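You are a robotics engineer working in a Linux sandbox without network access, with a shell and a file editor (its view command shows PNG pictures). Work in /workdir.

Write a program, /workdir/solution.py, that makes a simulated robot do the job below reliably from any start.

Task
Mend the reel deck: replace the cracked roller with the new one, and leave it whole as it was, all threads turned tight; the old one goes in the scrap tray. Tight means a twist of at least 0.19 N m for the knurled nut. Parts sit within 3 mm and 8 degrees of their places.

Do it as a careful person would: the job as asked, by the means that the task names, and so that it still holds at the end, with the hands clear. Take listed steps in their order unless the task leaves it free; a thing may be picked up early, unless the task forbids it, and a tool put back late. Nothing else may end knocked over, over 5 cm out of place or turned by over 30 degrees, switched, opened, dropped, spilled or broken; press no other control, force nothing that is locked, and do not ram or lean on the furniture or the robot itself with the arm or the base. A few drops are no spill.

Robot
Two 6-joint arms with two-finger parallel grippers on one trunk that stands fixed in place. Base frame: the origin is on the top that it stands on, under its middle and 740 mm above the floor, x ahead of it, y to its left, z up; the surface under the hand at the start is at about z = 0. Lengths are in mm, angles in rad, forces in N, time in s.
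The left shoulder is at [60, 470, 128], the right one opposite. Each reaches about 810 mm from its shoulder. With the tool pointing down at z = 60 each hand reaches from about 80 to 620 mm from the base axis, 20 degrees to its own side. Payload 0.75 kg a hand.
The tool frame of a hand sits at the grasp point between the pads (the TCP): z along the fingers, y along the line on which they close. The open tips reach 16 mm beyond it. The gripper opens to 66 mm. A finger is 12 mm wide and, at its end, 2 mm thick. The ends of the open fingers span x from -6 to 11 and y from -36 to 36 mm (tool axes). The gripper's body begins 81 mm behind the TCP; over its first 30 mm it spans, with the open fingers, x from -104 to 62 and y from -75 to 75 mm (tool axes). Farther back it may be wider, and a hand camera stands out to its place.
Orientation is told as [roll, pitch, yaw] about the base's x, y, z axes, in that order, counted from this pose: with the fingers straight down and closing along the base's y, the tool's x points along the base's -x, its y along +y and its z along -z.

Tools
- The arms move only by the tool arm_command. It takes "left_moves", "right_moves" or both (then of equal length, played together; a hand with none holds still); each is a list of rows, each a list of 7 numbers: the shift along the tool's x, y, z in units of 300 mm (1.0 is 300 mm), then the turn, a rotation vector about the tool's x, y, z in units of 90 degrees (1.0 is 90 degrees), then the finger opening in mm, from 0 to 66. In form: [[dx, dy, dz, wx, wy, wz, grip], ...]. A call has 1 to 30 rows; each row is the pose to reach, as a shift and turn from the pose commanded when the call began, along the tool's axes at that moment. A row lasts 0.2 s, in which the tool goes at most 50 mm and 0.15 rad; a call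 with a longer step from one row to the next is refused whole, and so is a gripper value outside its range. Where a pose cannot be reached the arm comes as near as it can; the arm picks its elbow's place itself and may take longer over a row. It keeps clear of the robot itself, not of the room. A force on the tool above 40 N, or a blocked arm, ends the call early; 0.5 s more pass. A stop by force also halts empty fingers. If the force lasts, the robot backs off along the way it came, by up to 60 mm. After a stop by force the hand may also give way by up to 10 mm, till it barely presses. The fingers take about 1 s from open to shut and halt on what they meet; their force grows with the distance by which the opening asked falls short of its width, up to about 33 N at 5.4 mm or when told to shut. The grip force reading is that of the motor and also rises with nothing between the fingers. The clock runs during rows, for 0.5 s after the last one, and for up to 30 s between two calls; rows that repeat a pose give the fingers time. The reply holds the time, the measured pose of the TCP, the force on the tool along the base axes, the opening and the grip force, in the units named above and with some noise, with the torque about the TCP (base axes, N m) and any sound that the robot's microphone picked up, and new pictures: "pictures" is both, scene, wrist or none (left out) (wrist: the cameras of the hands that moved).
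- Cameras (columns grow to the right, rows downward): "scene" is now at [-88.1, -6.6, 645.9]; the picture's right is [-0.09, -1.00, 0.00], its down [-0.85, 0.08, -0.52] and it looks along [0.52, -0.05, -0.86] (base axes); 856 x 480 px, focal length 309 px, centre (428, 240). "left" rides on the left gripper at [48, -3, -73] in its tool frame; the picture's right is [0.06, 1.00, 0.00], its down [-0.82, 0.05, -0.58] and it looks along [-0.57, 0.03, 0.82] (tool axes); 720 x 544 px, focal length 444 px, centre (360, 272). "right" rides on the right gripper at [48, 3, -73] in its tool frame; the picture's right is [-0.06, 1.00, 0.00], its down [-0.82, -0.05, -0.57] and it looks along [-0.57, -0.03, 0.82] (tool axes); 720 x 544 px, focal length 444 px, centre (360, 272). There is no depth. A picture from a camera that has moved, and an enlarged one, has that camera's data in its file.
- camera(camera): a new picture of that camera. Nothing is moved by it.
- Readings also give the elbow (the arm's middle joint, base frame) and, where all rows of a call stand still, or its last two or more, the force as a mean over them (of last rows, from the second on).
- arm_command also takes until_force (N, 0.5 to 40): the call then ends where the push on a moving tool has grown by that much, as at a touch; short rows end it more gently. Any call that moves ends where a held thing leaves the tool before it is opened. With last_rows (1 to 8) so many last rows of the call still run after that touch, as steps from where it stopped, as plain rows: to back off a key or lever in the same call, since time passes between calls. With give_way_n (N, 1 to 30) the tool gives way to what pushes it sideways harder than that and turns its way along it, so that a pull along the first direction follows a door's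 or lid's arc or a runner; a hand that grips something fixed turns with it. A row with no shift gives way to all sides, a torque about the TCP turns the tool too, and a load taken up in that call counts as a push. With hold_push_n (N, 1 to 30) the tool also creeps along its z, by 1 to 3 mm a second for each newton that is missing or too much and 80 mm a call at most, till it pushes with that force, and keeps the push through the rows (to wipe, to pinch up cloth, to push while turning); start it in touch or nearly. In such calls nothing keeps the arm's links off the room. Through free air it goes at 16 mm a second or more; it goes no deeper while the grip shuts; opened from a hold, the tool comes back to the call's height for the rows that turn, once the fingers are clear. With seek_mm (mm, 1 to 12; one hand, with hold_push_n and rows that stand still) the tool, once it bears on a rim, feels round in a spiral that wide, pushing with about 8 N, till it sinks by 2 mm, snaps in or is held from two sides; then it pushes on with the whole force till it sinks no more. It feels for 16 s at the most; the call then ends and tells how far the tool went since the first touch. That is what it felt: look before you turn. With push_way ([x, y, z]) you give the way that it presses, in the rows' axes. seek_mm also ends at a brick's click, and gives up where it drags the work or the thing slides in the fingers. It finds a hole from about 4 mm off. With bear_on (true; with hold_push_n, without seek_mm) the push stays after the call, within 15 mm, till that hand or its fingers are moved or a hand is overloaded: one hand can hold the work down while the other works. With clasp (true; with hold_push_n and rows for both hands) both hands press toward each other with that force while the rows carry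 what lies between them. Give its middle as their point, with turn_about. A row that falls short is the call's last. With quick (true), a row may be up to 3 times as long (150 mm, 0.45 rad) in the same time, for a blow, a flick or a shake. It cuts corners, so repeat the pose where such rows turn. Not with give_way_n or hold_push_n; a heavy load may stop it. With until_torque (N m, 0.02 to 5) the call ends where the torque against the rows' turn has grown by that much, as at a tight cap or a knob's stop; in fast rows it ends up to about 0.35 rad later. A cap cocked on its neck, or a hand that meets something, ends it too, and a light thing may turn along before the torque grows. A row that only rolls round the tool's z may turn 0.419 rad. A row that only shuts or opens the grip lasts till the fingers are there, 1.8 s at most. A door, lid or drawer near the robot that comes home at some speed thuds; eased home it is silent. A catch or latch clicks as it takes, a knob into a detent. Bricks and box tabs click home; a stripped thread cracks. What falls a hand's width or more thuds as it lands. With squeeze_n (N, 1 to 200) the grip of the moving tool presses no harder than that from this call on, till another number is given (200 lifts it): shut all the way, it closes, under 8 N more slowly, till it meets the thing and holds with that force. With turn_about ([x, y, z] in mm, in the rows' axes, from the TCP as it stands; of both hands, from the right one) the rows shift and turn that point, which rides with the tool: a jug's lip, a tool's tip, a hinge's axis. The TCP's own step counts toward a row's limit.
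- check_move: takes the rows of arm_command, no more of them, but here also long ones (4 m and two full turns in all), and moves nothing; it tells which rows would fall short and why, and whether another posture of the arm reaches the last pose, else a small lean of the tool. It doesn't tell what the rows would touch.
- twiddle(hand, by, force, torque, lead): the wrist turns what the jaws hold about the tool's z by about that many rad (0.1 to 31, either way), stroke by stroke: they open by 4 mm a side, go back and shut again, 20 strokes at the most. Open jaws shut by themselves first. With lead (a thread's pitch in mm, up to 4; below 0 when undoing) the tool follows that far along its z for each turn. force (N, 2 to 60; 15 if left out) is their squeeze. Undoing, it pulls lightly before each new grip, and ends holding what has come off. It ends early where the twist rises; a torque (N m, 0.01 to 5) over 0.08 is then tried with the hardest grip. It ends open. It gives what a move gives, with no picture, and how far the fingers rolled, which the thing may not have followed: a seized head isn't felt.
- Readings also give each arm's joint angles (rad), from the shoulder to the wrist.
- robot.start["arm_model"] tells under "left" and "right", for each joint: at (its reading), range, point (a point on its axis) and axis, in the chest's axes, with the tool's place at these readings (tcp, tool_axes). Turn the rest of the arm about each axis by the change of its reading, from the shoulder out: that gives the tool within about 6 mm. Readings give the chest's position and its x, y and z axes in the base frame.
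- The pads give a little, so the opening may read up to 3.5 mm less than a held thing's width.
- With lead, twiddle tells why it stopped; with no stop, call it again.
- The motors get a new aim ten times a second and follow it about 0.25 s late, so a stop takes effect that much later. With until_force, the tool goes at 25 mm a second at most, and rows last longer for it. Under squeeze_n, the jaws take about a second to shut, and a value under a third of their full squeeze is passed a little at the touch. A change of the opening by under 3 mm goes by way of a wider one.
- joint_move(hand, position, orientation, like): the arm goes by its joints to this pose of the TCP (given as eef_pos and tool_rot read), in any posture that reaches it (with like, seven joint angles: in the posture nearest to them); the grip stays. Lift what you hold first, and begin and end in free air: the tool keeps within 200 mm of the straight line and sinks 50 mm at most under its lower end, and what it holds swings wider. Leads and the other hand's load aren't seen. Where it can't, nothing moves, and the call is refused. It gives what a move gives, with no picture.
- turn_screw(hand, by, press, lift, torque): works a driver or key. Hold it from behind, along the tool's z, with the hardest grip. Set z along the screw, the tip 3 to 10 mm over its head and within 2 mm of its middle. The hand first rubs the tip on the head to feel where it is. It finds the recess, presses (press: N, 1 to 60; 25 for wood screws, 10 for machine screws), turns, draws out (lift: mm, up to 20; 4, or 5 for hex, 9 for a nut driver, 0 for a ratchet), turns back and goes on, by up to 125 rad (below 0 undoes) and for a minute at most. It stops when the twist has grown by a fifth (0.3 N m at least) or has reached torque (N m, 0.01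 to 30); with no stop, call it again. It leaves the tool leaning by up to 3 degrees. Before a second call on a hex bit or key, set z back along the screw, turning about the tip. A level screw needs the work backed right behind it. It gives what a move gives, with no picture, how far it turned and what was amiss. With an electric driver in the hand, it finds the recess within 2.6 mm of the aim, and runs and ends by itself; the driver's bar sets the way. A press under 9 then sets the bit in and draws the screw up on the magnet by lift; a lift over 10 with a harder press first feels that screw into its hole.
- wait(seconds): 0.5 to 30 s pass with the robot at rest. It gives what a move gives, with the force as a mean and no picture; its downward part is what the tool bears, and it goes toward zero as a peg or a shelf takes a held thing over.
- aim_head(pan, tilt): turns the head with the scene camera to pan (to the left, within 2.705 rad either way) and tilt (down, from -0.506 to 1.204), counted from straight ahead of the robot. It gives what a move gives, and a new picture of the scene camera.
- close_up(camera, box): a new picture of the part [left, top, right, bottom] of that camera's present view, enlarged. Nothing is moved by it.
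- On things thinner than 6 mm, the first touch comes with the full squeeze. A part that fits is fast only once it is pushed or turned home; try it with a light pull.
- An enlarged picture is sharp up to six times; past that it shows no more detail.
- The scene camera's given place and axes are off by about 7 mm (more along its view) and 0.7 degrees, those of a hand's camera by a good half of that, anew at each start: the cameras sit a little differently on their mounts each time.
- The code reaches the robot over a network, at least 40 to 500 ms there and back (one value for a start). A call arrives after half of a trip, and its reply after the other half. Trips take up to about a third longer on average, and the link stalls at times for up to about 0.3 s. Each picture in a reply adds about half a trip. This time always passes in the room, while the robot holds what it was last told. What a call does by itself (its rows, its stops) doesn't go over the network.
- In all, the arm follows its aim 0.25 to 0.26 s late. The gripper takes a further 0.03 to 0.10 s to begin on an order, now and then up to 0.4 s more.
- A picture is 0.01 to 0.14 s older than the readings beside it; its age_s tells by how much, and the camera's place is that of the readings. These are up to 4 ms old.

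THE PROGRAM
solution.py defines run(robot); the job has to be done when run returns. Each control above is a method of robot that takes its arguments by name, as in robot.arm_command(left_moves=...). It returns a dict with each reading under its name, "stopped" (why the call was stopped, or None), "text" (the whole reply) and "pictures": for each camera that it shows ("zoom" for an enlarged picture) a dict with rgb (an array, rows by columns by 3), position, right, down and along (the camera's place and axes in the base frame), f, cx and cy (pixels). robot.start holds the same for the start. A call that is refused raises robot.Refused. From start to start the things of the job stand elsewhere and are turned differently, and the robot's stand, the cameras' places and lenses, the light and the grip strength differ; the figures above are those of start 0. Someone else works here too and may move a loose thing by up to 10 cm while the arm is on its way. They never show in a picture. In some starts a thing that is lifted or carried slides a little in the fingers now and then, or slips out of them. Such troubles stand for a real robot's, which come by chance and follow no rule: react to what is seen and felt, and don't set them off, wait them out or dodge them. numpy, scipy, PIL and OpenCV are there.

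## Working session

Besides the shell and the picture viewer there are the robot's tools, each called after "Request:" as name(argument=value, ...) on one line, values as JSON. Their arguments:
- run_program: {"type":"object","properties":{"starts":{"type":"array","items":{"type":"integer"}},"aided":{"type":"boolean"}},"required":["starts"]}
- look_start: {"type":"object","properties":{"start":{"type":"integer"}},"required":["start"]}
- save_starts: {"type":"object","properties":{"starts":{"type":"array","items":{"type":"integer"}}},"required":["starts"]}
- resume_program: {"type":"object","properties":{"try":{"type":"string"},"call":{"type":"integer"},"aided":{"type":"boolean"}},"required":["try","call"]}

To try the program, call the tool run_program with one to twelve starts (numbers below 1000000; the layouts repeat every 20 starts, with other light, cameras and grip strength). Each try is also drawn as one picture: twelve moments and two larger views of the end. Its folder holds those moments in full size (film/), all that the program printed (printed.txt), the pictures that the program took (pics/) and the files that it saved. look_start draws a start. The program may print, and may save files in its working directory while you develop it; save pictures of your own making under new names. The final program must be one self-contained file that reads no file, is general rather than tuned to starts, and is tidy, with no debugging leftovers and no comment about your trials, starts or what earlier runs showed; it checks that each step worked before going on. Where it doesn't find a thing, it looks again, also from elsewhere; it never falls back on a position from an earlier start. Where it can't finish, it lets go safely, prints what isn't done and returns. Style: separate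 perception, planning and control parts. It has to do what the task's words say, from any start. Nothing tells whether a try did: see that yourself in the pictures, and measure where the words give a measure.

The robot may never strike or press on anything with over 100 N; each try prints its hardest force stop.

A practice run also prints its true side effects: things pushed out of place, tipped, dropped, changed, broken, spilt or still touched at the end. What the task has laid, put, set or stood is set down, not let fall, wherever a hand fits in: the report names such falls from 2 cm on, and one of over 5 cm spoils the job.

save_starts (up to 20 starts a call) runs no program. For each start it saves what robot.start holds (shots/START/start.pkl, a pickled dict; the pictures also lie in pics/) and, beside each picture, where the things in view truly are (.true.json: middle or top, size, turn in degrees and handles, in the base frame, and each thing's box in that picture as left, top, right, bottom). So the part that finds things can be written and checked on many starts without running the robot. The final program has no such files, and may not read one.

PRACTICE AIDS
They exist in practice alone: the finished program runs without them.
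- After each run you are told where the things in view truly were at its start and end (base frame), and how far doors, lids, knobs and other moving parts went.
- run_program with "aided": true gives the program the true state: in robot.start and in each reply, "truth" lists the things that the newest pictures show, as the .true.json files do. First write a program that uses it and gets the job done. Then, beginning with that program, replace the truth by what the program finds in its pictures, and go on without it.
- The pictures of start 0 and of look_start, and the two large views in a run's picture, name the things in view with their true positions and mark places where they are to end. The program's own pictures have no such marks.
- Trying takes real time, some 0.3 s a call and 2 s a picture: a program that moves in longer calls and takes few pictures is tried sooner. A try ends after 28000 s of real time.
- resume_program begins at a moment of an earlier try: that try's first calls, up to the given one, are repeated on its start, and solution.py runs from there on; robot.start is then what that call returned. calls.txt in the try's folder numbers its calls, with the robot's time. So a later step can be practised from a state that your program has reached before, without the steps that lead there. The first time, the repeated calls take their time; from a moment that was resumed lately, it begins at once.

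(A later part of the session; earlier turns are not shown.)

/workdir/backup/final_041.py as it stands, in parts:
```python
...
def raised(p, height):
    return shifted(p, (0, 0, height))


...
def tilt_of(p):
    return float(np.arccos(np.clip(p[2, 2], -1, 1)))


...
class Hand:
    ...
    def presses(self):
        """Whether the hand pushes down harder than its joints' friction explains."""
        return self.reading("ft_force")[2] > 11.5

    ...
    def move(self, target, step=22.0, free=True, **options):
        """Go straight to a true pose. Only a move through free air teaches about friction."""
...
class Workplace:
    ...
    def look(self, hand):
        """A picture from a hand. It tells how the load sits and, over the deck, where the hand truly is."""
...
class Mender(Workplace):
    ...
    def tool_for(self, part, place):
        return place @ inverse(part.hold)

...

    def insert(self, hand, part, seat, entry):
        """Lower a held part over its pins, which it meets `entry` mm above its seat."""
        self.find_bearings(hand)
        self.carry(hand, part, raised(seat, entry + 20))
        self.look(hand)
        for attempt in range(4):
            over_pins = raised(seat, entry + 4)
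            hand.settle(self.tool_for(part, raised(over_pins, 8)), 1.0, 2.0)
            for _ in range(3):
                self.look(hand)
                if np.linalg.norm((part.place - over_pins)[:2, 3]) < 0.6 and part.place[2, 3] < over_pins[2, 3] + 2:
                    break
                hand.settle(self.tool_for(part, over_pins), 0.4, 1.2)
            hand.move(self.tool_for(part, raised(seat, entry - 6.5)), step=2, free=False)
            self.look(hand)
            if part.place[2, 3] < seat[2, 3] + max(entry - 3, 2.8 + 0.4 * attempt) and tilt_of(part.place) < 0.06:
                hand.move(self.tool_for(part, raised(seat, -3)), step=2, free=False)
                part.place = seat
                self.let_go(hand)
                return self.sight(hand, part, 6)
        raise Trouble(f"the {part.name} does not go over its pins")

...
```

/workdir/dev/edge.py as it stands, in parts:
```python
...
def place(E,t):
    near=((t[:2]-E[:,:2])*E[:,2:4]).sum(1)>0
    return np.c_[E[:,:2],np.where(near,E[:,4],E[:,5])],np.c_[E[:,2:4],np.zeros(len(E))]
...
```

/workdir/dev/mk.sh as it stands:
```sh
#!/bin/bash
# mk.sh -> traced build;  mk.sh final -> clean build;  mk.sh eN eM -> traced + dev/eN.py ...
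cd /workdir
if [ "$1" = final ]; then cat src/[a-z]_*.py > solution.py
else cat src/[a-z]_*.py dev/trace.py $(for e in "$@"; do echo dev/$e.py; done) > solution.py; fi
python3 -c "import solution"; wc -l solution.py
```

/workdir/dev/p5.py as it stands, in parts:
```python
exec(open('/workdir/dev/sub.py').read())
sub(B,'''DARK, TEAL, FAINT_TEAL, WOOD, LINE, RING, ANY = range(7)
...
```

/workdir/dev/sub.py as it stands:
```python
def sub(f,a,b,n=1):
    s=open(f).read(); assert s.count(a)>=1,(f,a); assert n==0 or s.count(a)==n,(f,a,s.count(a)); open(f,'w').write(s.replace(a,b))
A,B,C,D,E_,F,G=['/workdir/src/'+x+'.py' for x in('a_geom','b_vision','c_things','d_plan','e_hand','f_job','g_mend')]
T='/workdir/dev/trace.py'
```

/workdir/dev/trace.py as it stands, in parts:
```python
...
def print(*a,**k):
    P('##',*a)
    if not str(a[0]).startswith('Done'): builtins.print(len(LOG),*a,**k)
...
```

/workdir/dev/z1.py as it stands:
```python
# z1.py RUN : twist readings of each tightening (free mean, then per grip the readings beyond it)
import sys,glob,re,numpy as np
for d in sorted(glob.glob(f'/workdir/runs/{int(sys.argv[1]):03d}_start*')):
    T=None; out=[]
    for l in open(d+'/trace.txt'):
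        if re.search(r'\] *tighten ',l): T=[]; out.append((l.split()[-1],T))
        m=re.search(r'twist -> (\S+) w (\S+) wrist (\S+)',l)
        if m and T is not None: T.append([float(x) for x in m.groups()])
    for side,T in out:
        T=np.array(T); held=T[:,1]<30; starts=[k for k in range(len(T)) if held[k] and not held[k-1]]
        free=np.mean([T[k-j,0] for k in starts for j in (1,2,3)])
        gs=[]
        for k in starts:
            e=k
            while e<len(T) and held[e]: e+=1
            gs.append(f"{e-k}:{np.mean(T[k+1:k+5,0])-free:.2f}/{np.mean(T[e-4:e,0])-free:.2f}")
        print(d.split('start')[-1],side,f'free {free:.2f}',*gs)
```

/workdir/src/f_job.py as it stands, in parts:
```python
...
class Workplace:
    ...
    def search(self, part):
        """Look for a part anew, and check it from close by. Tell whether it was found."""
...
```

```bash
cd /workdir && cp backup/final_041.py solution.py; r=$(ls -d runs/*_start1028 | tail -1); echo $r; grep -n "insert right new" -A26 $r/trace.txt | cut -c1-250 | head -48
```

```text
runs/046_start1028
130:[278 t439] insert right new roller
131-[278 t439]  carry right new roller
132-[290 t454]  look pic50 tcp [-41.93 -24.91 127.12] Fz -8.0 deck 84/86 d[-0.38 -0.09 -0.02] 0.25deg held 67/77 [-0.12 -0.02 23.13] [-2.3 0.2] w28.8 new roller at [-41.71 -24.83 104. ] tilt 2.1 | T [278.0, -105.0, 114.0] err [ 0.5 0.4 -1. ] yaw -34.
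133-[294 t457]  look pic51 tcp [-43.41 -25.57 118.94] Fz -2.2 deck 77/80 d[-0.18 0.24 0.01] 0.10deg held 70/77 [-0.15 -0.06 22.82] [-0.9 0.5] w28.8 new roller at [-42.53 -25.01 96.14] tilt 1.4 | T [277.0, -105.0, 105.0] err [ 0.2 -0.1 0.1] yaw -34.0 
134-[298 t460]  look pic52 tcp [-42.55 -25.42 111.54] Fz -2.7 deck 76/80 d[-0.05 0.05 -0.1 ] 0.13deg held 71/77 [-0.14 -0.02 23.15] [-2.4 0.2] w28.8 new roller at [-42.27 -25.01 88.39] tilt 1.6 | T [277.0, -105.0, 98.0] err [ 1. 0.1 -0.6] yaw -33.0 t
135-[300 t462]  look pic53 tcp [-42.61 -25.03 105.22] Fz 4.2 deck 75/80 d[ 0.05 0.29 -0.02] 0.11deg held 67/77 [-0.15 -0.03 23.12] [-2.1 0.4] w28.8 new roller at [-41.69 -24.21 82.13] tilt 0.6 | T [278.0, -105.0, 92.0] err [ 0.2 0.7 -0.9] yaw -33.0 t
136-[304 t465]  look pic54 tcp [-42.57 -26.64 120.22] Fz -1.8 deck 78/81 d[ 0.13 -0.21 0. ] 0.05deg held 71/77 [-0.12 -0.05 22.62] [-0.4 0.4] w28.8 new roller at [-41.84 -26.01 97.62] tilt 1.7 | T [277.0, -107.0, 107.0] err [ 0.9 0.8 -0.4] yaw -34.0 
137-[308 t468]  look pic55 tcp [-42.11 -25.42 112.53] Fz 1.2 deck 76/79 d[ 0.16 0.02 -0.09] 0.07deg held 71/77 [-0.14 -0.02 23.16] [-2.4 0.2] w28.8 new roller at [-41.92 -25.13 89.37] tilt 2.0 | T [278.0, -105.0, 99.0] err [ 0.4 0. -0.6] yaw -33.0 ti
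138-[310 t470]  look pic56 tcp [-43.18 -25.84 105.15] Fz 2.6 deck 75/79 d[-0.67 0.19 0.22] 0.09deg held 68/78 [-0.15 -0.02 23.13] [-2.1 0.4] w28.8 new roller at [-42.14 -24.9 82.06] tilt 0.9 | T [277.0, -106.0, 92.0] err [ 0.8 1. -0.9] yaw -33.0 tilt
139-[317 t476]  look pic57 tcp [-42.24 -26.12 120.33] Fz -4.5 deck 77/81 d[ 0.34 -0.39 -0.12] 0.06deg held 73/77 [-0.11 -0.05 22.54] [-0.3 0.4] w28.8 new roller at [-41.52 -25.49 97.81] tilt 1.9 | T [278.0, -106.0, 107.0] err [ 0.2 0.3 -0.2] yaw -34.
140-[322 t480]  look pic58 tcp [-41.73 -25.64 111.83] Fz 0.2 deck 76/79 d[ 0.21 -0.01 -0.1 ] 0.11deg held 71/77 [-0.15 -0.01 23.17] [-2.3 0.1] w28.8 new roller at [-41.64 -25.36 88.66] tilt 2.2 | T [278.0, -106.0, 98.0] err [ 0.7 0.8 -0.3] yaw -34.0 
141-[324 t482]  look pic59 tcp [-42.81 -25.32 102.1 ] Fz -0.3 deck 73/79 d[-0.38 0.42 0.07] 0.14deg held 71/77 [-0.16 -0.03 22.87] [-0.9 0.4] w28.8 new roller at [-41.89 -24.59 79.25] tilt 1.6 | T [277.0, -105.0, 89.0] err [ 0.9 0.3 -0.7] yaw -33.0 t
142-[325 t485]  let_go right
143-[328 t488]   look pic60 tcp [-42.47 -27.46 125.12] Fz -8.6 deck 100/106 d[ 0.44 -0.44 0.02] 0.16deg
144-[328 t488]  sight -> True 87/103 new roller at [-41.89 -24.8 65.76] tilt 0.8 | T [278.0, -105.0, 75.0] err [ 0. 0.1 -0.2] yaw -33.0 tilt 0
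145-[328 t488] snapshot 7 fit_roller call 328
146-[328 t488] ## Done: fit the new roller.
147-[328 t488] take right cover
148-[328 t488]  pick right cover
149-[333 t494]    look pic61 tcp [-194.13 -67.47 88.02] Fz 5.1
150-[333 t494]   sight -> True 85/86 (3.3s) 85/86 (3.3s) cover at [-194.72 -68.58 -0.03] tilt 0.3 | T [126.0, -148.0, 14.0] err [-0.8 -0.5 -0.5] yaw -89.0 tilt 0
151-[335 t499]    look pic62 tcp [-193.63 -67.47 58.72] Fz 6.5
152-[335 t499]   sight -> True 76/78 cover at [-193.92 -68.7 0.06] tilt 0.5 | T [126.0, -148.0, 14.0] err [-0. -0.6 -0.4] yaw -89.0 tilt 0
153-[338 t503]   pull -> True Fz -10.3
154-[340 t505]   look pic63 tcp [-194.83 -68.87 71.22] Fz -9.7 held 50/58 [-1.33 -0.21 30.46] [0.1 0.2] w23.0 cover at [-194.46 -67.72 40.75] tilt 0.6 | T [126.0, -147.0, 54.0] err [-0.6 -0.7 0.3] yaw -89.0 tilt 0
155-[340 t505] insert right cover
156-[340 t505]  carry right cover
```

```bash
cd /workdir && cat > dev/q6.py <<'E'
import glob,re,sys,numpy as np
from collections import Counter
N=Counter(); rows=[]
for run in map(int,sys.argv[1:]):
  for d in sorted(glob.glob(f'/workdir/runs/{run:03d}_start*')):
    L=open(d+'/trace.txt').read().split('\n'); cur=None
    for l in L:
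        m=re.search(r'\] *insert \w+ (.*)',l)
        if m: cur=[m[1].split()[-1],[]]; continue
        if cur is None: continue
        m=re.search(r'look pic\d+ .*Fz (\S+) .*held.* at \[(.*?)\] tilt (\S+) \| T \[(.*?)\]',l) or re.search(r'look pic\d+ .*Fz (\S+) .*held.* at \[(.*?)\] tilt (\S+)()',l)
        if m: cur[1].append((float(m[1]),*map(float,m[2].split()),float(m[3]),m[4]))
        if 'let_go' in l or '##' in l:
            top={'roller':85,'nut':104,'cover':94}[cur[0]]; lows=[p for p in cur[1] if p[3]<top+1.5]
            if 'let_go' in l:
                fails=[p for k,p in enumerate(cur[1][:-1]) if p[3]<top+1.5 and cur[1][k+1][3]>p[3]+5]
                N[cur[0],len(fails)+1]+=1
                rows+=[(cur[0],run,d.split('start')[-1],p[0],round(p[3]-top,1),p[4]) for p in fails]
            cur=None
print(sorted(N.items()))
for r in sorted(rows): print(r)
E
python3 dev/q6.py 33 38 39 46
```

```text
[(('cover', 1), 38), (('cover', 2), 2), (('nut', 1), 65), (('nut', 2), 5), (('nut', 3), 2), (('roller', 1), 29), (('roller', 2), 5), (('roller', 3), 2), (('roller', 4), 1)]
('cover', 38, '46', 11.3, -4.2, 4.6)
('cover', 39, '63', 2.0, -1.5, 0.5)
('nut', 33, '1007', -6.1, 1.4, 1.1)
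('nut', 38, '45', 12.4, -1.4, 1.3)
('nut', 38, '45', 14.2, -1.7, 2.1)
('nut', 38, '52', 16.4, -0.9, 0.6)
('nut', 39, '51', 17.5, 0.1, 0.4)
('nut', 39, '63', 2.7, -2.1, 0.5)
('nut', 39, '64', 14.6, -5.2, 3.8)
('nut', 39, '64', 16.7, -2.8, 4.6)
('nut', 46, '1027', 11.5, -4.7, 6.4)
('roller', 33, '1007', 16.2, -1.8, 0.5)
('roller', 33, '1009', 2.5, -3.0, 2.6)
('roller', 38, '52', 2.9, -2.2, 1.2)
('roller', 38, '52', 17.3, -2.5, 0.5)
('roller', 38, '52', 17.7, -2.0, 0.7)
('roller', 39, '57', 13.0, -2.2, 1.6)
('roller', 39, '62', 3.0, -2.1, 2.2)
('roller', 46, '1026', -0.9, -2.7, 1.2)
('roller', 46, '1026', 4.1, -2.4, 1.3)
('roller', 46, '1027', 11.5, -2.5, 2.3)
('roller', 46, '1028', 2.6, -2.9, 0.9)
('roller', 46, '1028', 4.2, -2.9, 0.6)
```

```bash
cd /workdir && python3 - <<'E'
exec(open('dev/sub.py').read())
sub(G,'''    def insert(self, hand, part, seat, entry):
''','''    def goes_down(self, hand, part, place, limit):
        """Lower a held part, a little more if the joints hold it back. Tell whether it gets level below a height."""
        for extra in (0.0, 3.5):
            hand.move(self.tool_for(part, raised(place, -extra)), step=2, free=False)
            self.look(hand)
            low, level = part.place[2, 3] < limit, tilt_of(part.place) < 0.06
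            if low or not level or hand.presses():
                break
        return low and level

    def insert(self, hand, part, seat, entry):
''')
sub(G,'''            hand.move(self.tool_for(part, raised(seat, entry - 6.5)), step=2, free=False)
            self.look(hand)
            if part.place[2, 3] < seat[2, 3] + max(entry - 3, 2.8 + 0.4 * attempt) and tilt_of(part.place) < 0.06:
''','''            if self.goes_down(hand, part, raised(seat, entry - 6.5), seat[2, 3] + max(entry - 3, 2.8 + 0.4 * attempt)):
''')
E
awk 'length>120{print FILENAME": "FNR}' src/*.py; dev/mk.sh
```

```text
1878 solution.py
```

Request:
run_program(starts=[1028,1026,1009,1007,52,62,63,57,65,66,67,68], aided=true)

```text
start 1028: the program ran to its end; ended at 900 s after 629 calls; force stops 0; side effects: none; picture: runs/047_start1028/film.png
truly, at the start (base frame, mm): new roller middle [297.0, -315.0, 20.0], turned -28.0 degrees; head cover middle [278.0, -80.0, 94.0], turned -90.0 degrees; knurled nut middle [278.0, -5.0, 104.0], turned -90.0 degrees; knurled nut middle [278.0, -155.0, 104.0], turned -90.0 degrees; scrap tray inside top [359.0, 234.0, 4.0], turned -95.0 degrees; portable reel deck middle [320.0, -80.0, 52.0], turned -90.0 degrees; spares board middle [296.0, -394.0, 6.0], turned -97.0 degrees; scrap tray middle [359.0, 234.0, 15.0], turned -95.0 degrees; red tape gun middle [109.0, 724.0, 29.0], turned 10.0 degrees
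truly, at the end (base frame, mm): head cover middle [279.0, -80.0, 93.0], turned -90.0 degrees; knurled nut middle [278.0, -5.0, 104.0], turned -27.0 degrees; knurled nut middle [278.0, -155.0, 104.0], turned 156.0 degrees; cracked roller middle [362.0, 238.0, 13.0], turned -135.0 degrees; scrap tray inside top [360.0, 233.0, 4.0], turned -95.0 degrees; spares board middle [296.0, -394.0, 6.0], turned -97.0 degrees; scrap tray middle [360.0, 233.0, 15.0], turned -95.0 degrees; portable reel deck middle [320.0, -80.0, 52.0], turned -90.0 degrees

start 1026: the program ran to its end; ended at 999 s after 683 calls; force stops 0; side effects: none; picture: runs/047_start1026/film.png
truly, at the start (base frame, mm): new roller middle [214.0, -251.0, 20.0], turned -140.0 degrees; head cover middle [278.0, 20.0, 94.0], turned -90.0 degrees; knurled nut middle [278.0, 95.0, 104.0], turned -90.0 degrees; knurled nut middle [278.0, -55.0, 104.0], turned -90.0 degrees; scrap tray inside top [415.0, 337.0, 4.0], turned -84.0 degrees; portable reel deck middle [320.0, 20.0, 52.0], turned -90.0 degrees; spares board middle [316.0, -291.0, 6.0], turned -86.0 degrees; scrap tray middle [415.0, 337.0, 15.0], turned -84.0 degrees; reel deck leaflet middle [595.0, -11.0, 133.0], turned -89.0 degrees
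truly, at the end (base frame, mm): head cover middle [278.0, 20.0, 93.0], turned -90.0 degrees; knurled nut middle [278.0, 95.0, 104.0], turned 91.0 degrees; knurled nut middle [278.0, -55.0, 104.0], turned 153.0 degrees; cracked roller middle [422.0, 340.0, 13.0], turned -78.0 degrees; scrap tray inside top [416.0, 336.0, 4.0], turned -84.0 degrees; spares board middle [316.0, -291.0, 6.0], turned -86.0 degrees; scrap tray middle [416.0, 336.0, 15.0], turned -84.0 degrees; film viewer plug middle [147.0, -635.0, 215.0], turned 90.0 degrees; film viewer take-up reel middle [262.0, -729.0, 260.0], turned to 0.0 degrees (shut 0.0, open 360.0); film viewer cord middle [164.0, -702.0, 134.0]; portable reel deck middle [320.0, 20.0, 52.0], turned -90.0 degrees
truly, parts that move: film viewer take-up reel turns from 0 (shut) to 360 (open) degrees: 0 at the start, 0 to 0 on the way, 0 at the end

start 1009: the program ran to its end; ended at 1110 s after 749 calls; force stops 0; side effects: none; picture: runs/047_start1009/film.png
truly, at the start (base frame, mm): new roller middle [336.0, -370.0, 20.0], turned 135.0 degrees; head cover middle [328.0, -30.0, 94.0], turned -90.0 degrees; knurled nut middle [328.0, 45.0, 104.0], turned -90.0 degrees; knurled nut middle [328.0, -105.0, 104.0], turned -90.0 degrees; scrap tray inside top [357.0, 312.0, 4.0], turned -58.0 degrees; portable reel deck middle [370.0, -30.0, 52.0], turned -90.0 degrees; spares board middle [340.0, -363.0, 6.0], turned -78.0 degrees; reel deck leaflet middle [619.0, 92.0, 133.0], turned -87.0 degrees; scrap tray middle [357.0, 312.0, 15.0], turned -58.0 degrees
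truly, at the end (base frame, mm): head cover middle [327.0, -30.0, 93.0], turned -90.0 degrees; knurled nut middle [328.0, 45.0, 104.0], turned 150.0 degrees; knurled nut middle [328.0, -105.0, 104.0], turned 93.0 degrees; cracked roller middle [363.0, 318.0, 13.0], turned -65.0 degrees; scrap tray inside top [359.0, 311.0, 4.0], turned -58.0 degrees; spares board middle [340.0, -363.0, 6.0], turned -78.0 degrees; scrap tray middle [359.0, 311.0, 15.0], turned -58.0 degrees; film viewer plug middle [197.0, -685.0, 215.0], turned 90.0 degrees; portable reel deck middle [370.0, -30.0, 52.0], turned -90.0 degrees; film viewer cord middle [214.0, -752.0, 134.0]; film viewer take-up reel middle [312.0, -779.0, 260.0], turned to 0.0 degrees (shut 0.0, open 360.0); reel deck leaflet middle [619.0, 92.0, 133.0], turned -87.0 degrees
truly, parts that move: film viewer take-up reel turns from 0 (shut) to 360 (open) degrees: 0 at the start, 0 to 0 on the way, 0 at the end
355 the cover is not where it was seen; trying again

start 1007: the program ran to its end; ended at 1094 s after 613 calls; force stops 0; side effects: none; picture: runs/047_start1007/film.png
truly, at the start (base frame, mm): new roller middle [282.0, -271.0, 20.0], turned 141.0 degrees; head cover middle [328.0, -30.0, 94.0], turned -90.0 degrees; knurled nut middle [328.0, 45.0, 104.0], turned -90.0 degrees; knurled nut middle [328.0, -105.0, 104.0], turned -90.0 degrees; scrap tray inside top [332.0, 245.0, 4.0], turned -76.0 degrees; portable reel deck middle [370.0, -30.0, 52.0], turned -90.0 degrees; scrap tray middle [332.0, 245.0, 15.0], turned -76.0 degrees; spares board middle [369.0, -362.0, 6.0], turned -87.0 degrees; reel deck leaflet middle [672.0, 60.0, 133.0], turned -93.0 degrees
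truly, at the end (base frame, mm): head cover middle [329.0, -29.0, 93.0], turned -90.0 degrees; knurled nut middle [328.0, 45.0, 104.0], turned 147.0 degrees; knurled nut middle [328.0, -105.0, 104.0], turned 122.0 degrees; cracked roller middle [337.0, 252.0, 13.0], turned -61.0 degrees; scrap tray inside top [334.0, 246.0, 4.0], turned -76.0 degrees; spares board middle [369.0, -362.0, 6.0], turned -87.0 degrees; scrap tray middle [334.0, 246.0, 15.0], turned -76.0 degrees; film viewer plug middle [197.0, -685.0, 215.0], turned 90.0 degrees; portable reel deck middle [370.0, -30.0, 52.0], turned -90.0 degrees; film viewer cord middle [214.0, -752.0, 134.0]
286 the new roller is not where it was seen; trying again

start 52: the program ran to its end; ended at 993 s after 626 calls; force stops 0; side effects: none; picture: runs/047_start52/film.png
truly, at the start (base frame, mm): new roller middle [349.0, -302.0, 20.0], turned -104.0 degrees; head cover middle [278.0, 20.0, 94.0], turned -90.0 degrees; knurled nut middle [278.0, 95.0, 104.0], turned -90.0 degrees; knurled nut middle [278.0, -55.0, 104.0], turned -90.0 degrees; scrap tray inside top [320.0, 351.0, 4.0], turned -101.0 degrees; portable reel deck middle [320.0, 20.0, 52.0], turned -90.0 degrees; scrap tray middle [320.0, 351.0, 15.0], turned -101.0 degrees; reel deck leaflet middle [571.0, 89.0, 133.0], turned -94.0 degrees; spares board middle [317.0, -325.0, 6.0], turned -97.0 degrees
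truly, at the end (base frame, mm): head cover middle [279.0, 20.0, 93.0], turned -90.0 degrees; knurled nut middle [278.0, 95.0, 104.0], turned -42.0 degrees; knurled nut middle [278.0, -55.0, 104.0], turned 151.0 degrees; cracked roller middle [329.0, 359.0, 13.0], turned -80.0 degrees; scrap tray inside top [321.0, 351.0, 4.0], turned -101.0 degrees; spares board middle [317.0, -325.0, 6.0], turned -97.0 degrees; scrap tray middle [321.0, 351.0, 15.0], turned -101.0 degrees; film viewer plug middle [147.0, -635.0, 215.0], turned 90.0 degrees; film viewer take-up reel middle [262.0, -729.0, 260.0], turned to 0.0 degrees (shut 0.0, open 360.0); film viewer cord middle [164.0, -702.0, 134.0]; portable reel deck middle [320.0, 20.0, 52.0], turned -90.0 degrees; reel deck leaflet middle [571.0, 89.0, 133.0], turned -94.0 degrees
truly, parts that move: film viewer take-up reel turns from 0 (shut) to 360 (open) degrees: 0 at the start, 0 to 0 on the way, 0 at the end

start 62: the program ran to its end; ended at 1024 s after 647 calls; force stops 0; side effects: none; picture: runs/047_start62/film.png
truly, at the start (base frame, mm): new roller middle [327.0, -354.0, 20.0], turned 65.0 degrees; head cover middle [328.0, -30.0, 94.0], turned -90.0 degrees; knurled nut middle [328.0, 45.0, 104.0], turned -90.0 degrees; knurled nut middle [328.0, -105.0, 104.0], turned -90.0 degrees; scrap tray inside top [461.0, 312.0, 4.0], turned -80.0 degrees; portable reel deck middle [370.0, -30.0, 52.0], turned -90.0 degrees; spares board middle [360.0, -335.0, 6.0], turned -95.0 degrees; scrap tray middle [461.0, 312.0, 15.0], turned -80.0 degrees; reel deck leaflet middle [677.0, -19.0, 133.0], turned -88.0 degrees
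truly, at the end (base frame, mm): head cover middle [329.0, -30.0, 93.0], turned -90.0 degrees; knurled nut middle [328.0, 45.0, 104.0], turned 147.0 degrees; knurled nut middle [328.0, -105.0, 104.0], turned 155.0 degrees; cracked roller middle [464.0, 320.0, 13.0], turned -58.0 degrees; scrap tray inside top [461.0, 311.0, 4.0], turned -80.0 degrees; spares board middle [360.0, -335.0, 6.0], turned -95.0 degrees; scrap tray middle [461.0, 311.0, 15.0], turned -80.0 degrees; portable reel deck middle [370.0, -30.0, 52.0], turned -90.0 degrees

start 63: the program ran to its end; ended at 991 s after 643 calls; force stops 0; side effects: none; picture: runs/047_start63/film.png
truly, at the start (base frame, mm): new roller middle [231.0, -276.0, 20.0], turned -26.0 degrees; head cover middle [328.0, 20.0, 94.0], turned -90.0 degrees; knurled nut middle [328.0, 95.0, 104.0], turned -90.0 degrees; knurled nut middle [328.0, -55.0, 104.0], turned -90.0 degrees; scrap tray inside top [437.0, 302.0, 4.0], turned -76.0 degrees; portable reel deck middle [370.0, 20.0, 52.0], turned -90.0 degrees; spares board middle [328.0, -284.0, 6.0], turned -86.0 degrees; scrap tray middle [437.0, 302.0, 15.0], turned -76.0 degrees; reel deck leaflet middle [662.0, -12.0, 133.0], turned -95.0 degrees
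truly, at the end (base frame, mm): head cover middle [328.0, 19.0, 93.0], turned -90.0 degrees; knurled nut middle [328.0, 95.0, 104.0], turned 149.0 degrees; knurled nut middle [328.0, -55.0, 104.0], turned 149.0 degrees; cracked roller middle [443.0, 311.0, 13.0], turned -80.0 degrees; scrap tray inside top [437.0, 302.0, 4.0], turned -76.0 degrees; spares board middle [328.0, -284.0, 6.0], turned -86.0 degrees; scrap tray middle [437.0, 302.0, 15.0], turned -76.0 degrees; film viewer cord middle [214.0, -702.0, 134.0]; portable reel deck middle [370.0, 20.0, 52.0], turned -90.0 degrees
263 the new roller is not where it was seen; trying again

start 57: the program ran to its end; ended at 891 s after 630 calls; force stops 0; side effects: none; picture: runs/047_start57/film.png
truly, at the start (base frame, mm): new roller middle [323.0, -333.0, 20.0], turned -12.0 degrees; head cover middle [328.0, -30.0, 94.0], turned -90.0 degrees; knurled nut middle [328.0, 45.0, 104.0], turned -90.0 degrees; knurled nut middle [328.0, -105.0, 104.0], turned -90.0 degrees; scrap tray inside top [322.0, 318.0, 4.0], turned -59.0 degrees; portable reel deck middle [370.0, -30.0, 52.0], turned -90.0 degrees; scrap tray middle [322.0, 318.0, 15.0], turned -59.0 degrees; spares board middle [373.0, -340.0, 6.0], turned -85.0 degrees; reel deck leaflet middle [664.0, 52.0, 133.0], turned -94.0 degrees
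truly, at the end (base frame, mm): head cover middle [328.0, -29.0, 93.0], turned -90.0 degrees; knurled nut middle [328.0, 45.0, 104.0], turned -30.0 degrees; knurled nut middle [328.0, -105.0, 104.0], turned 157.0 degrees; cracked roller middle [325.0, 321.0, 13.0], turned -59.0 degrees; scrap tray inside top [323.0, 317.0, 4.0], turned -59.0 degrees; scrap tray middle [323.0, 317.0, 15.0], turned -59.0 degrees; spares board middle [373.0, -340.0, 6.0], turned -85.0 degrees; portable reel deck middle [370.0, -30.0, 52.0], turned -90.0 degrees; film viewer cord middle [214.0, -752.0, 134.0]

start 65: the program ran to its end; ended at 964 s after 696 calls; force stops 0; side effects: none; picture: runs/047_start65/film.png
truly, at the start (base frame, mm): new roller middle [227.0, -334.0, 20.0], turned -54.0 degrees; head cover middle [278.0, 20.0, 94.0], turned -90.0 degrees; knurled nut middle [278.0, 95.0, 104.0], turned -90.0 degrees; knurled nut middle [278.0, -55.0, 104.0], turned -90.0 degrees; scrap tray inside top [349.0, 305.0, 4.0], turned -85.0 degrees; portable reel deck middle [320.0, 20.0, 52.0], turned -90.0 degrees; spares board middle [296.0, -310.0, 6.0], turned -95.0 degrees; scrap tray middle [349.0, 305.0, 15.0], turned -85.0 degrees; reel deck leaflet middle [600.0, 144.0, 133.0], turned -86.0 degrees
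truly, at the end (base frame, mm): head cover middle [277.0, 20.0, 93.0], turned -90.0 degrees; knurled nut middle [278.0, 95.0, 104.0], turned 156.0 degrees; knurled nut middle [278.0, -55.0, 104.0], turned 154.0 degrees; cracked roller middle [355.0, 311.0, 13.0], turned -79.0 degrees; scrap tray inside top [350.0, 304.0, 4.0], turned -85.0 degrees; spares board middle [296.0, -310.0, 6.0], turned -95.0 degrees; scrap tray middle [350.0, 304.0, 15.0], turned -85.0 degrees; film viewer plug middle [147.0, -635.0, 215.0], turned 90.0 degrees; film viewer take-up reel middle [262.0, -729.0, 260.0], turned to 0.0 degrees (shut 0.0, open 360.0); film viewer cord middle [164.0, -702.0, 134.0]; portable reel deck middle [320.0, 20.0, 52.0], turned -90.0 degrees; reel deck leaflet middle [600.0, 144.0, 133.0], turned -86.0 degrees
truly, parts that move: film viewer take-up reel turns from 0 (shut) to 360 (open) degrees: 0 at the start, 0 to 0 on the way, 0 at the end

start 66: the program ran to its end; ended at 828 s after 577 calls; force stops 0; side effects: none; picture: runs/047_start66/film.png
truly, at the start (base frame, mm): new roller middle [214.0, -251.0, 20.0], turned -140.0 degrees; head cover middle [278.0, 20.0, 94.0], turned -90.0 degrees; knurled nut middle [278.0, 95.0, 104.0], turned -90.0 degrees; knurled nut middle [278.0, -55.0, 104.0], turned -90.0 degrees; scrap tray inside top [415.0, 337.0, 4.0], turned -84.0 degrees; portable reel deck middle [320.0, 20.0, 52.0], turned -90.0 degrees; scrap tray middle [415.0, 337.0, 15.0], turned -84.0 degrees; spares board middle [316.0, -291.0, 6.0], turned -86.0 degrees; reel deck leaflet middle [595.0, -11.0, 133.0], turned -89.0 degrees
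truly, at the end (base frame, mm): head cover middle [278.0, 20.0, 93.0], turned -90.0 degrees; knurled nut middle [278.0, 95.0, 104.0], turned 153.0 degrees; knurled nut middle [278.0, -55.0, 104.0], turned 154.0 degrees; cracked roller middle [424.0, 340.0, 13.0], turned -77.0 degrees; scrap tray inside top [416.0, 337.0, 4.0], turned -84.0 degrees; spares board middle [316.0, -291.0, 6.0], turned -86.0 degrees; scrap tray middle [416.0, 337.0, 15.0], turned -84.0 degrees; film viewer plug middle [147.0, -635.0, 215.0], turned 90.0 degrees; film viewer take-up reel middle [262.0, -729.0, 260.0], turned to 0.0 degrees (shut 0.0, open 360.0); portable reel deck middle [320.0, 20.0, 52.0], turned -90.0 degrees; film viewer cord middle [164.0, -702.0, 134.0]
truly, parts that move: film viewer take-up reel turns from 0 (shut) to 360 (open) degrees: 0 at the start, 0 to 0 on the way, 0 at the end

start 67: the program ran to its end; ended at 1030 s after 646 calls; force stops 0; side effects: none; picture: runs/047_start67/film.png
truly, at the start (base frame, mm): new roller middle [282.0, -271.0, 20.0], turned 141.0 degrees; head cover middle [328.0, -30.0, 94.0], turned -90.0 degrees; knurled nut middle [328.0, 45.0, 104.0], turned -90.0 degrees; knurled nut middle [328.0, -105.0, 104.0], turned -90.0 degrees; scrap tray inside top [332.0, 245.0, 4.0], turned -76.0 degrees; portable reel deck middle [370.0, -30.0, 52.0], turned -90.0 degrees; scrap tray middle [332.0, 245.0, 15.0], turned -76.0 degrees; spares board middle [369.0, -362.0, 6.0], turned -87.0 degrees; reel deck leaflet middle [672.0, 60.0, 133.0], turned -93.0 degrees
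truly, at the end (base frame, mm): head cover middle [327.0, -30.0, 93.0], turned -90.0 degrees; knurled nut middle [328.0, 45.0, 104.0], turned 153.0 degrees; knurled nut middle [328.0, -105.0, 104.0], turned 158.0 degrees; cracked roller middle [339.0, 252.0, 13.0], turned -135.0 degrees; scrap tray inside top [333.0, 245.0, 4.0], turned -76.0 degrees; spares board middle [369.0, -362.0, 6.0], turned -87.0 degrees; scrap tray middle [333.0, 245.0, 15.0], turned -76.0 degrees; portable reel deck middle [370.0, -30.0, 52.0], turned -90.0 degrees

start 68: the program ran to its end; ended at 1245 s after 693 calls; force stops 0; side effects: none; picture: runs/047_start68/film.png
truly, at the start (base frame, mm): new roller middle [297.0, -315.0, 20.0], turned -28.0 degrees; head cover middle [278.0, -80.0, 94.0], turned -90.0 degrees; knurled nut middle [278.0, -5.0, 104.0], turned -90.0 degrees; knurled nut middle [278.0, -155.0, 104.0], turned -90.0 degrees; scrap tray inside top [359.0, 234.0, 4.0], turned -95.0 degrees; portable reel deck middle [320.0, -80.0, 52.0], turned -90.0 degrees; spares board middle [296.0, -394.0, 6.0], turned -97.0 degrees; scrap tray middle [359.0, 234.0, 15.0], turned -95.0 degrees; reel deck leaflet middle [620.0, -66.0, 133.0], turned -85.0 degrees
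truly, at the end (base frame, mm): head cover middle [278.0, -81.0, 93.0], turned -90.0 degrees; knurled nut middle [278.0, -5.0, 104.0], turned -26.0 degrees; knurled nut middle [278.0, -155.0, 104.0], turned 105.0 degrees; cracked roller middle [360.0, 239.0, 13.0], turned -136.0 degrees; scrap tray inside top [359.0, 234.0, 4.0], turned -95.0 degrees; spares board middle [296.0, -394.0, 6.0], turned -97.0 degrees; scrap tray middle [359.0, 234.0, 15.0], turned -95.0 degrees; portable reel deck middle [320.0, -80.0, 52.0], turned -90.0 degrees; film viewer plug middle [147.0, -735.0, 215.0], turned 90.0 degrees
```

```bash
cd /workdir && cp backup/final_041.py solution.py; python3 dev/q6.py 47; python3 dev/z1.py 47
```

```text
[(('cover', 1), 13), (('nut', 1), 24), (('roller', 1), 12)]
1007 right free 0.03 8:0.12/0.24 5:0.28/0.28
1007 left free 0.01 6:0.26/0.29 5:0.32/0.32
1009 right free 0.02 7:0.21/0.26 5:0.34/0.34
1009 left free 0.04 5:0.31/0.31 5:0.29/0.29
1026 right free 0.04 12:0.25/0.27 9:0.24/0.27 5:0.25/0.25
1026 left free 0.01 5:0.25/0.25 5:0.27/0.27
1028 right free 0.02 5:0.27/0.27 7:0.20/0.25 5:0.26/0.26
1028 left free 0.03 5:0.22/0.22 5:0.37/0.37
52 right free 0.04 10:0.08/0.26 5:0.29/0.29
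52 left free 0.04 5:0.24/0.24 5:0.26/0.26
57 right free 0.03 6:0.21/0.25 5:0.26/0.26
57 left free 0.02 5:0.32/0.32 5:0.35/0.35
62 right free 0.04 5:0.26/0.26 5:0.25/0.25
62 left free 0.04 5:0.30/0.30 5:0.28/0.28
63 right free 0.03 5:0.25/0.25 5:0.27/0.27
63 left free 0.03 6:0.24/0.27 5:0.27/0.27
65 right free 0.05 5:0.29/0.29 7:0.20/0.26 5:0.28/0.28
65 left free 0.04 6:0.24/0.27 5:0.34/0.34
66 right free 0.03 6:0.25/0.26 6:0.24/0.25
66 left free 0.02 5:0.34/0.34 5:0.37/0.37
67 right free 0.03 5:0.28/0.28 5:0.27/0.27
67 left free 0.01 5:0.32/0.32 5:0.36/0.36
68 right free 0.01 5:0.31/0.31 8:0.23/0.28 5:0.32/0.32
68 left free 0.02 5:0.31/0.31 5:0.32/0.32
```

```bash
cd /workdir && awk '/Done: fit the new roller/{f=1} f{print} /Done: fit the cover/{exit}' runs/047_start1009/trace.txt | grep -v "watch_cover\|carry\|look pic.*tcp [^h]*$" | cut -c1-215 | head -60
```

```text
[344 t520] ## Done: fit the new roller.
[344 t520] take right cover
[344 t520]  pick right cover
[350 t528]   sight -> True 0/87 (3.9s) 39/42 (9.6s) cover at [-283.15 -117.12 -4.93] tilt 11.0 | T [89.0, -80.0, 14.0] err [ 0.4 -67.3 -5.7] yaw -88.0 tilt 0
[355 t549]   sight -> False 22/78 cover at [-283.15 -117.12 -4.93] tilt 11.0 | T [89.0, -80.0, 14.0] err [ 0.4 -67.3 -5.7] yaw -88.0 tilt 0
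[355 t549] ## the cover is not where it was seen; trying again
[356 t553] snapshot 8 trouble call 356
[356 t553] take right cover
[356 t553]  search cover
[360 t562]   candidates -> [array([ 83., -76., 5.])]
[363 t569]   sight -> True 70/79 (4.1s) 70/79 (4.1s) cover at [-273.58 -48.17 0.2 ] tilt 1.5 | T [89.0, -80.0, 14.0] err [ 7.1 1.9 -0.3] yaw -88.0 tilt 0
[363 t569]  pick right cover
[365 t576]   sight -> True 72/81 (4.1s) 72/81 (4.1s) cover at [-273.61 -47.59 -0.34] tilt 1.6 | T [89.0, -80.0, 14.0] err [ 7. 2.5 -0.8] yaw -88.0 tilt 0
[370 t593]   sight -> True 63/66 cover at [-279.02 -49.01 1.73] tilt 1.2 | T [89.0, -80.0, 14.0] err [1.7 0.9 1.2] yaw -88.0 tilt 0
[372 t594]   sight -> True 61/64 cover at [-278.78 -48.7 1.81] tilt 1.3 | T [89.0, -80.0, 14.0] err [1.9 1.2 1.3] yaw -88.0 tilt 0
[378 t602]   pull -> True Fz -9.0
[380 t604]   look pic65 tcp [-276.19 -71.9 72.92] Fz -8.7 held None [15.49 3.36 37.38] [11.7 -9.6] w24.4 cover at [-277.9 -48.81 39.57] tilt 1.1 | T [91.0, -80.0, 52.0] err [0.9 1.1 1.1] yaw -89.0 tilt 0
[380 t604]  put_aside right cover right
[381 t604]   set_down cover [180. 64. 0.] yaw -0.00
[388 t615]    look pic67 tcp [-185.7 70.52 61.12] Fz 4.2 held None [15.49 3.36 37.38] [11.7 -9.6] w24.3 cover at [-188. 93.48 27.71] tilt 0.1 | T [180.0, 62.0, 39.0] err [2. 1.4 2.2] yaw -90.0 tilt 2
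[388 t615]    sink z 61.1 lean 0.27
[406 t634]    sink -> z 36.7 [(41.7, 0.3), (37.3, 4.8), (37.2, 0.6), (37.5, 3.2), (37.3, 3.2), (37.2, 10.8), (37.1, 14.2), (37.0, -4.9)]
[406 t634]    let_go right
[409 t637]    sight -> True 65/68 65/68 cover at [-186.41 95.38 3.21] tilt 0.8 | T [181.0, 64.0, 14.0] err [2.5 1.3 2.7] yaw -89.0 tilt 0
[409 t637]  pick right cover
[417 t652]   sight -> True 82/87 (3.7s) 82/87 (3.7s) cover at [-187.14 93.73 1.22] tilt 0.6 | T [181.0, 64.0, 14.0] err [ 1.8 -0.1 0.7] yaw -89.0 tilt 0
[420 t658]   sight -> True 74/79 cover at [-187.25 93.19 1.31] tilt 0.3 | T [181.0, 64.0, 14.0] err [ 1.7 -0.8 0.8] yaw -89.0 tilt 0
[428 t668]   pull -> True Fz -7.1
[430 t670]   look pic71 tcp [-185.48 93.43 66.92] Fz -8.6 held 46/58 [ 1.49 -0.05 33.66] [-0.2 -0.1] w23.1 cover at [-185.4 91.72 33.27] tilt 0.6 | T [183.0, 63.0, 46.0] err [ 1.6 -1.1 0.8] yaw -90.0 tilt 1
[430 t670] insert right cover
[441 t683]  look pic73 tcp [-42.37 1.46 147.28] Fz 3.2 deck 228/272 d[-0.22 -0.27 -0.64] 0.20deg held 46/58 [ 1.47 0.08 33.53] [-0. 0.3] w23.1 cover at [-42.12 0.27 113.74] tilt 1.0 | T [328.0, -30.0, 127.0] err [-0
[445 t686]  look pic75 tcp [-40.82 1.21 139.1 ] Fz -6.5 deck 234/272 d[ 0.74 -0.16 -0.27] 0.48deg held 47/58 [ 1.28 -0.03 33.99] [0.2 1. ] w23.1 cover at [-41.16 -0.48 105.13] tilt 0.6 | T [329.0, -30.0, 119.0] err 
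[455 t695]  look pic77 tcp [-41.91 2.04 132.6 ] Fz 0.8 deck 232/272 d[-0.09 -0.07 0.1 ] 0.21deg held 48/58 [ 1.27 -0.06 34.01] [0.2 1.1] w23.1 cover at [-42.47 0.63 98.6 ] tilt 0.1 | T [328.0, -29.0, 112.0] err [-0.
[463 t702]  look pic79 tcp [-40.85 1.66 134.22] Fz 2.2 deck 232/272 d[0.06 0.02 0.42] 0.23deg held 47/58 [ 1.36 -0.06 34.02] [0.3 1.1] w23.1 cover at [-41.55 0.24 100.21] tilt 0.3 | T [329.0, -30.0, 114.0] err [-0.5
[471 t710]  look pic81 tcp [-42.35 0.82 120.07] Fz 3.4 deck 218/272 d[-0.2 0.06 -0.25] 0.19deg held 45/58 [ 1.32 -0.1 34.07] [0.2 0.8] w23.1 cover at [-42.78 -0.66 86.01] tilt 0.1 | T [327.0, -31.0, 99.0] err [0.2 0
[472 t712]  let_go right
[475 t715]  sight -> True 74/85 cover at [-42.15 0.67 80.33] tilt 0.7 | T [327.0, -30.0, 94.0] err [ 0.9 0.8 -0.2] yaw -90.0 tilt 0
[475 t715] snapshot 9 fit_cover call 475
[475 t715] ## Done: fit the cover.
```

```bash
cd /workdir && grep -c "insert .* cover" runs/047_start*/trace.txt | grep -v ":1$"; f=$(grep -c "insert .* cover" runs/047_start*/trace.txt | grep -v ":1$" | cut -d: -f1); awk '/insert .* cover/{f=1} f{print} /Done: fit the cover/{exit}' $f | grep "sight\|insert\|let_go\|##\|pull" | cut -c1-200
```

```text
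runs/047_start65/trace.txt:2
[336 t497] insert left cover
[362 t522]  let_go left
[365 t525]  sight -> True 69/77 cover at [-42.92 -1.6 84.99] tilt 1.9 | T [277.0, 19.0, 99.0] err [-0.4 -0.6 -0.5] yaw -90.0 tilt 2
[367 t526]   sight -> True 76/83 (4.0s) 76/83 (4.0s) cover at [-42.73 -1.56 85.09] tilt 2.2 | T [277.0, 19.0, 99.0] err [-0.2 -0.6 -0.4] yaw -90.0 tilt 2
[369 t532]   sight -> True 60/69 cover at [-42.75 -1.55 85.16] tilt 2.3 | T [277.0, 19.0, 99.0] err [-0.3 -0.6 -0.3] yaw -90.0 tilt 2
[377 t541]   pull -> True Fz -6.2
[380 t544] insert left cover
[395 t556]  let_go left
[398 t560]  sight -> True 64/76 cover at [-42.16 -0.84 80.2 ] tilt 0.6 | T [277.0, 20.0, 94.0] err [ 0.8 -1. -0.3] yaw -90.0 tilt 0
[398 t560] ## Done: fit the cover.
```

```bash
cd /workdir && dev/mk.sh final && cp -r src backup/src_048 && cp solution.py backup/final_048.py; awk 'length>120' solution.py | wc -l; grep -n -i "truth\|open(\|pickle\|debug\|trial\|start [0-9]\|TODO" solution.py; grep -n "#" solution.py; python3 -m pyflakes solution.py 2>&1 | head -5
```

```text
1775 solution.py
0
28:# ---------------------------------------------------------------- geometry
147:# -------------------------------------------------------------- perception
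481:# The deck's frame lies under its middle, with x toward the reels.
728:# ---------------------------------------------------------------- planning
882:# ----------------------------------------------------------------- control
python3.13: No module named pyflakes
```

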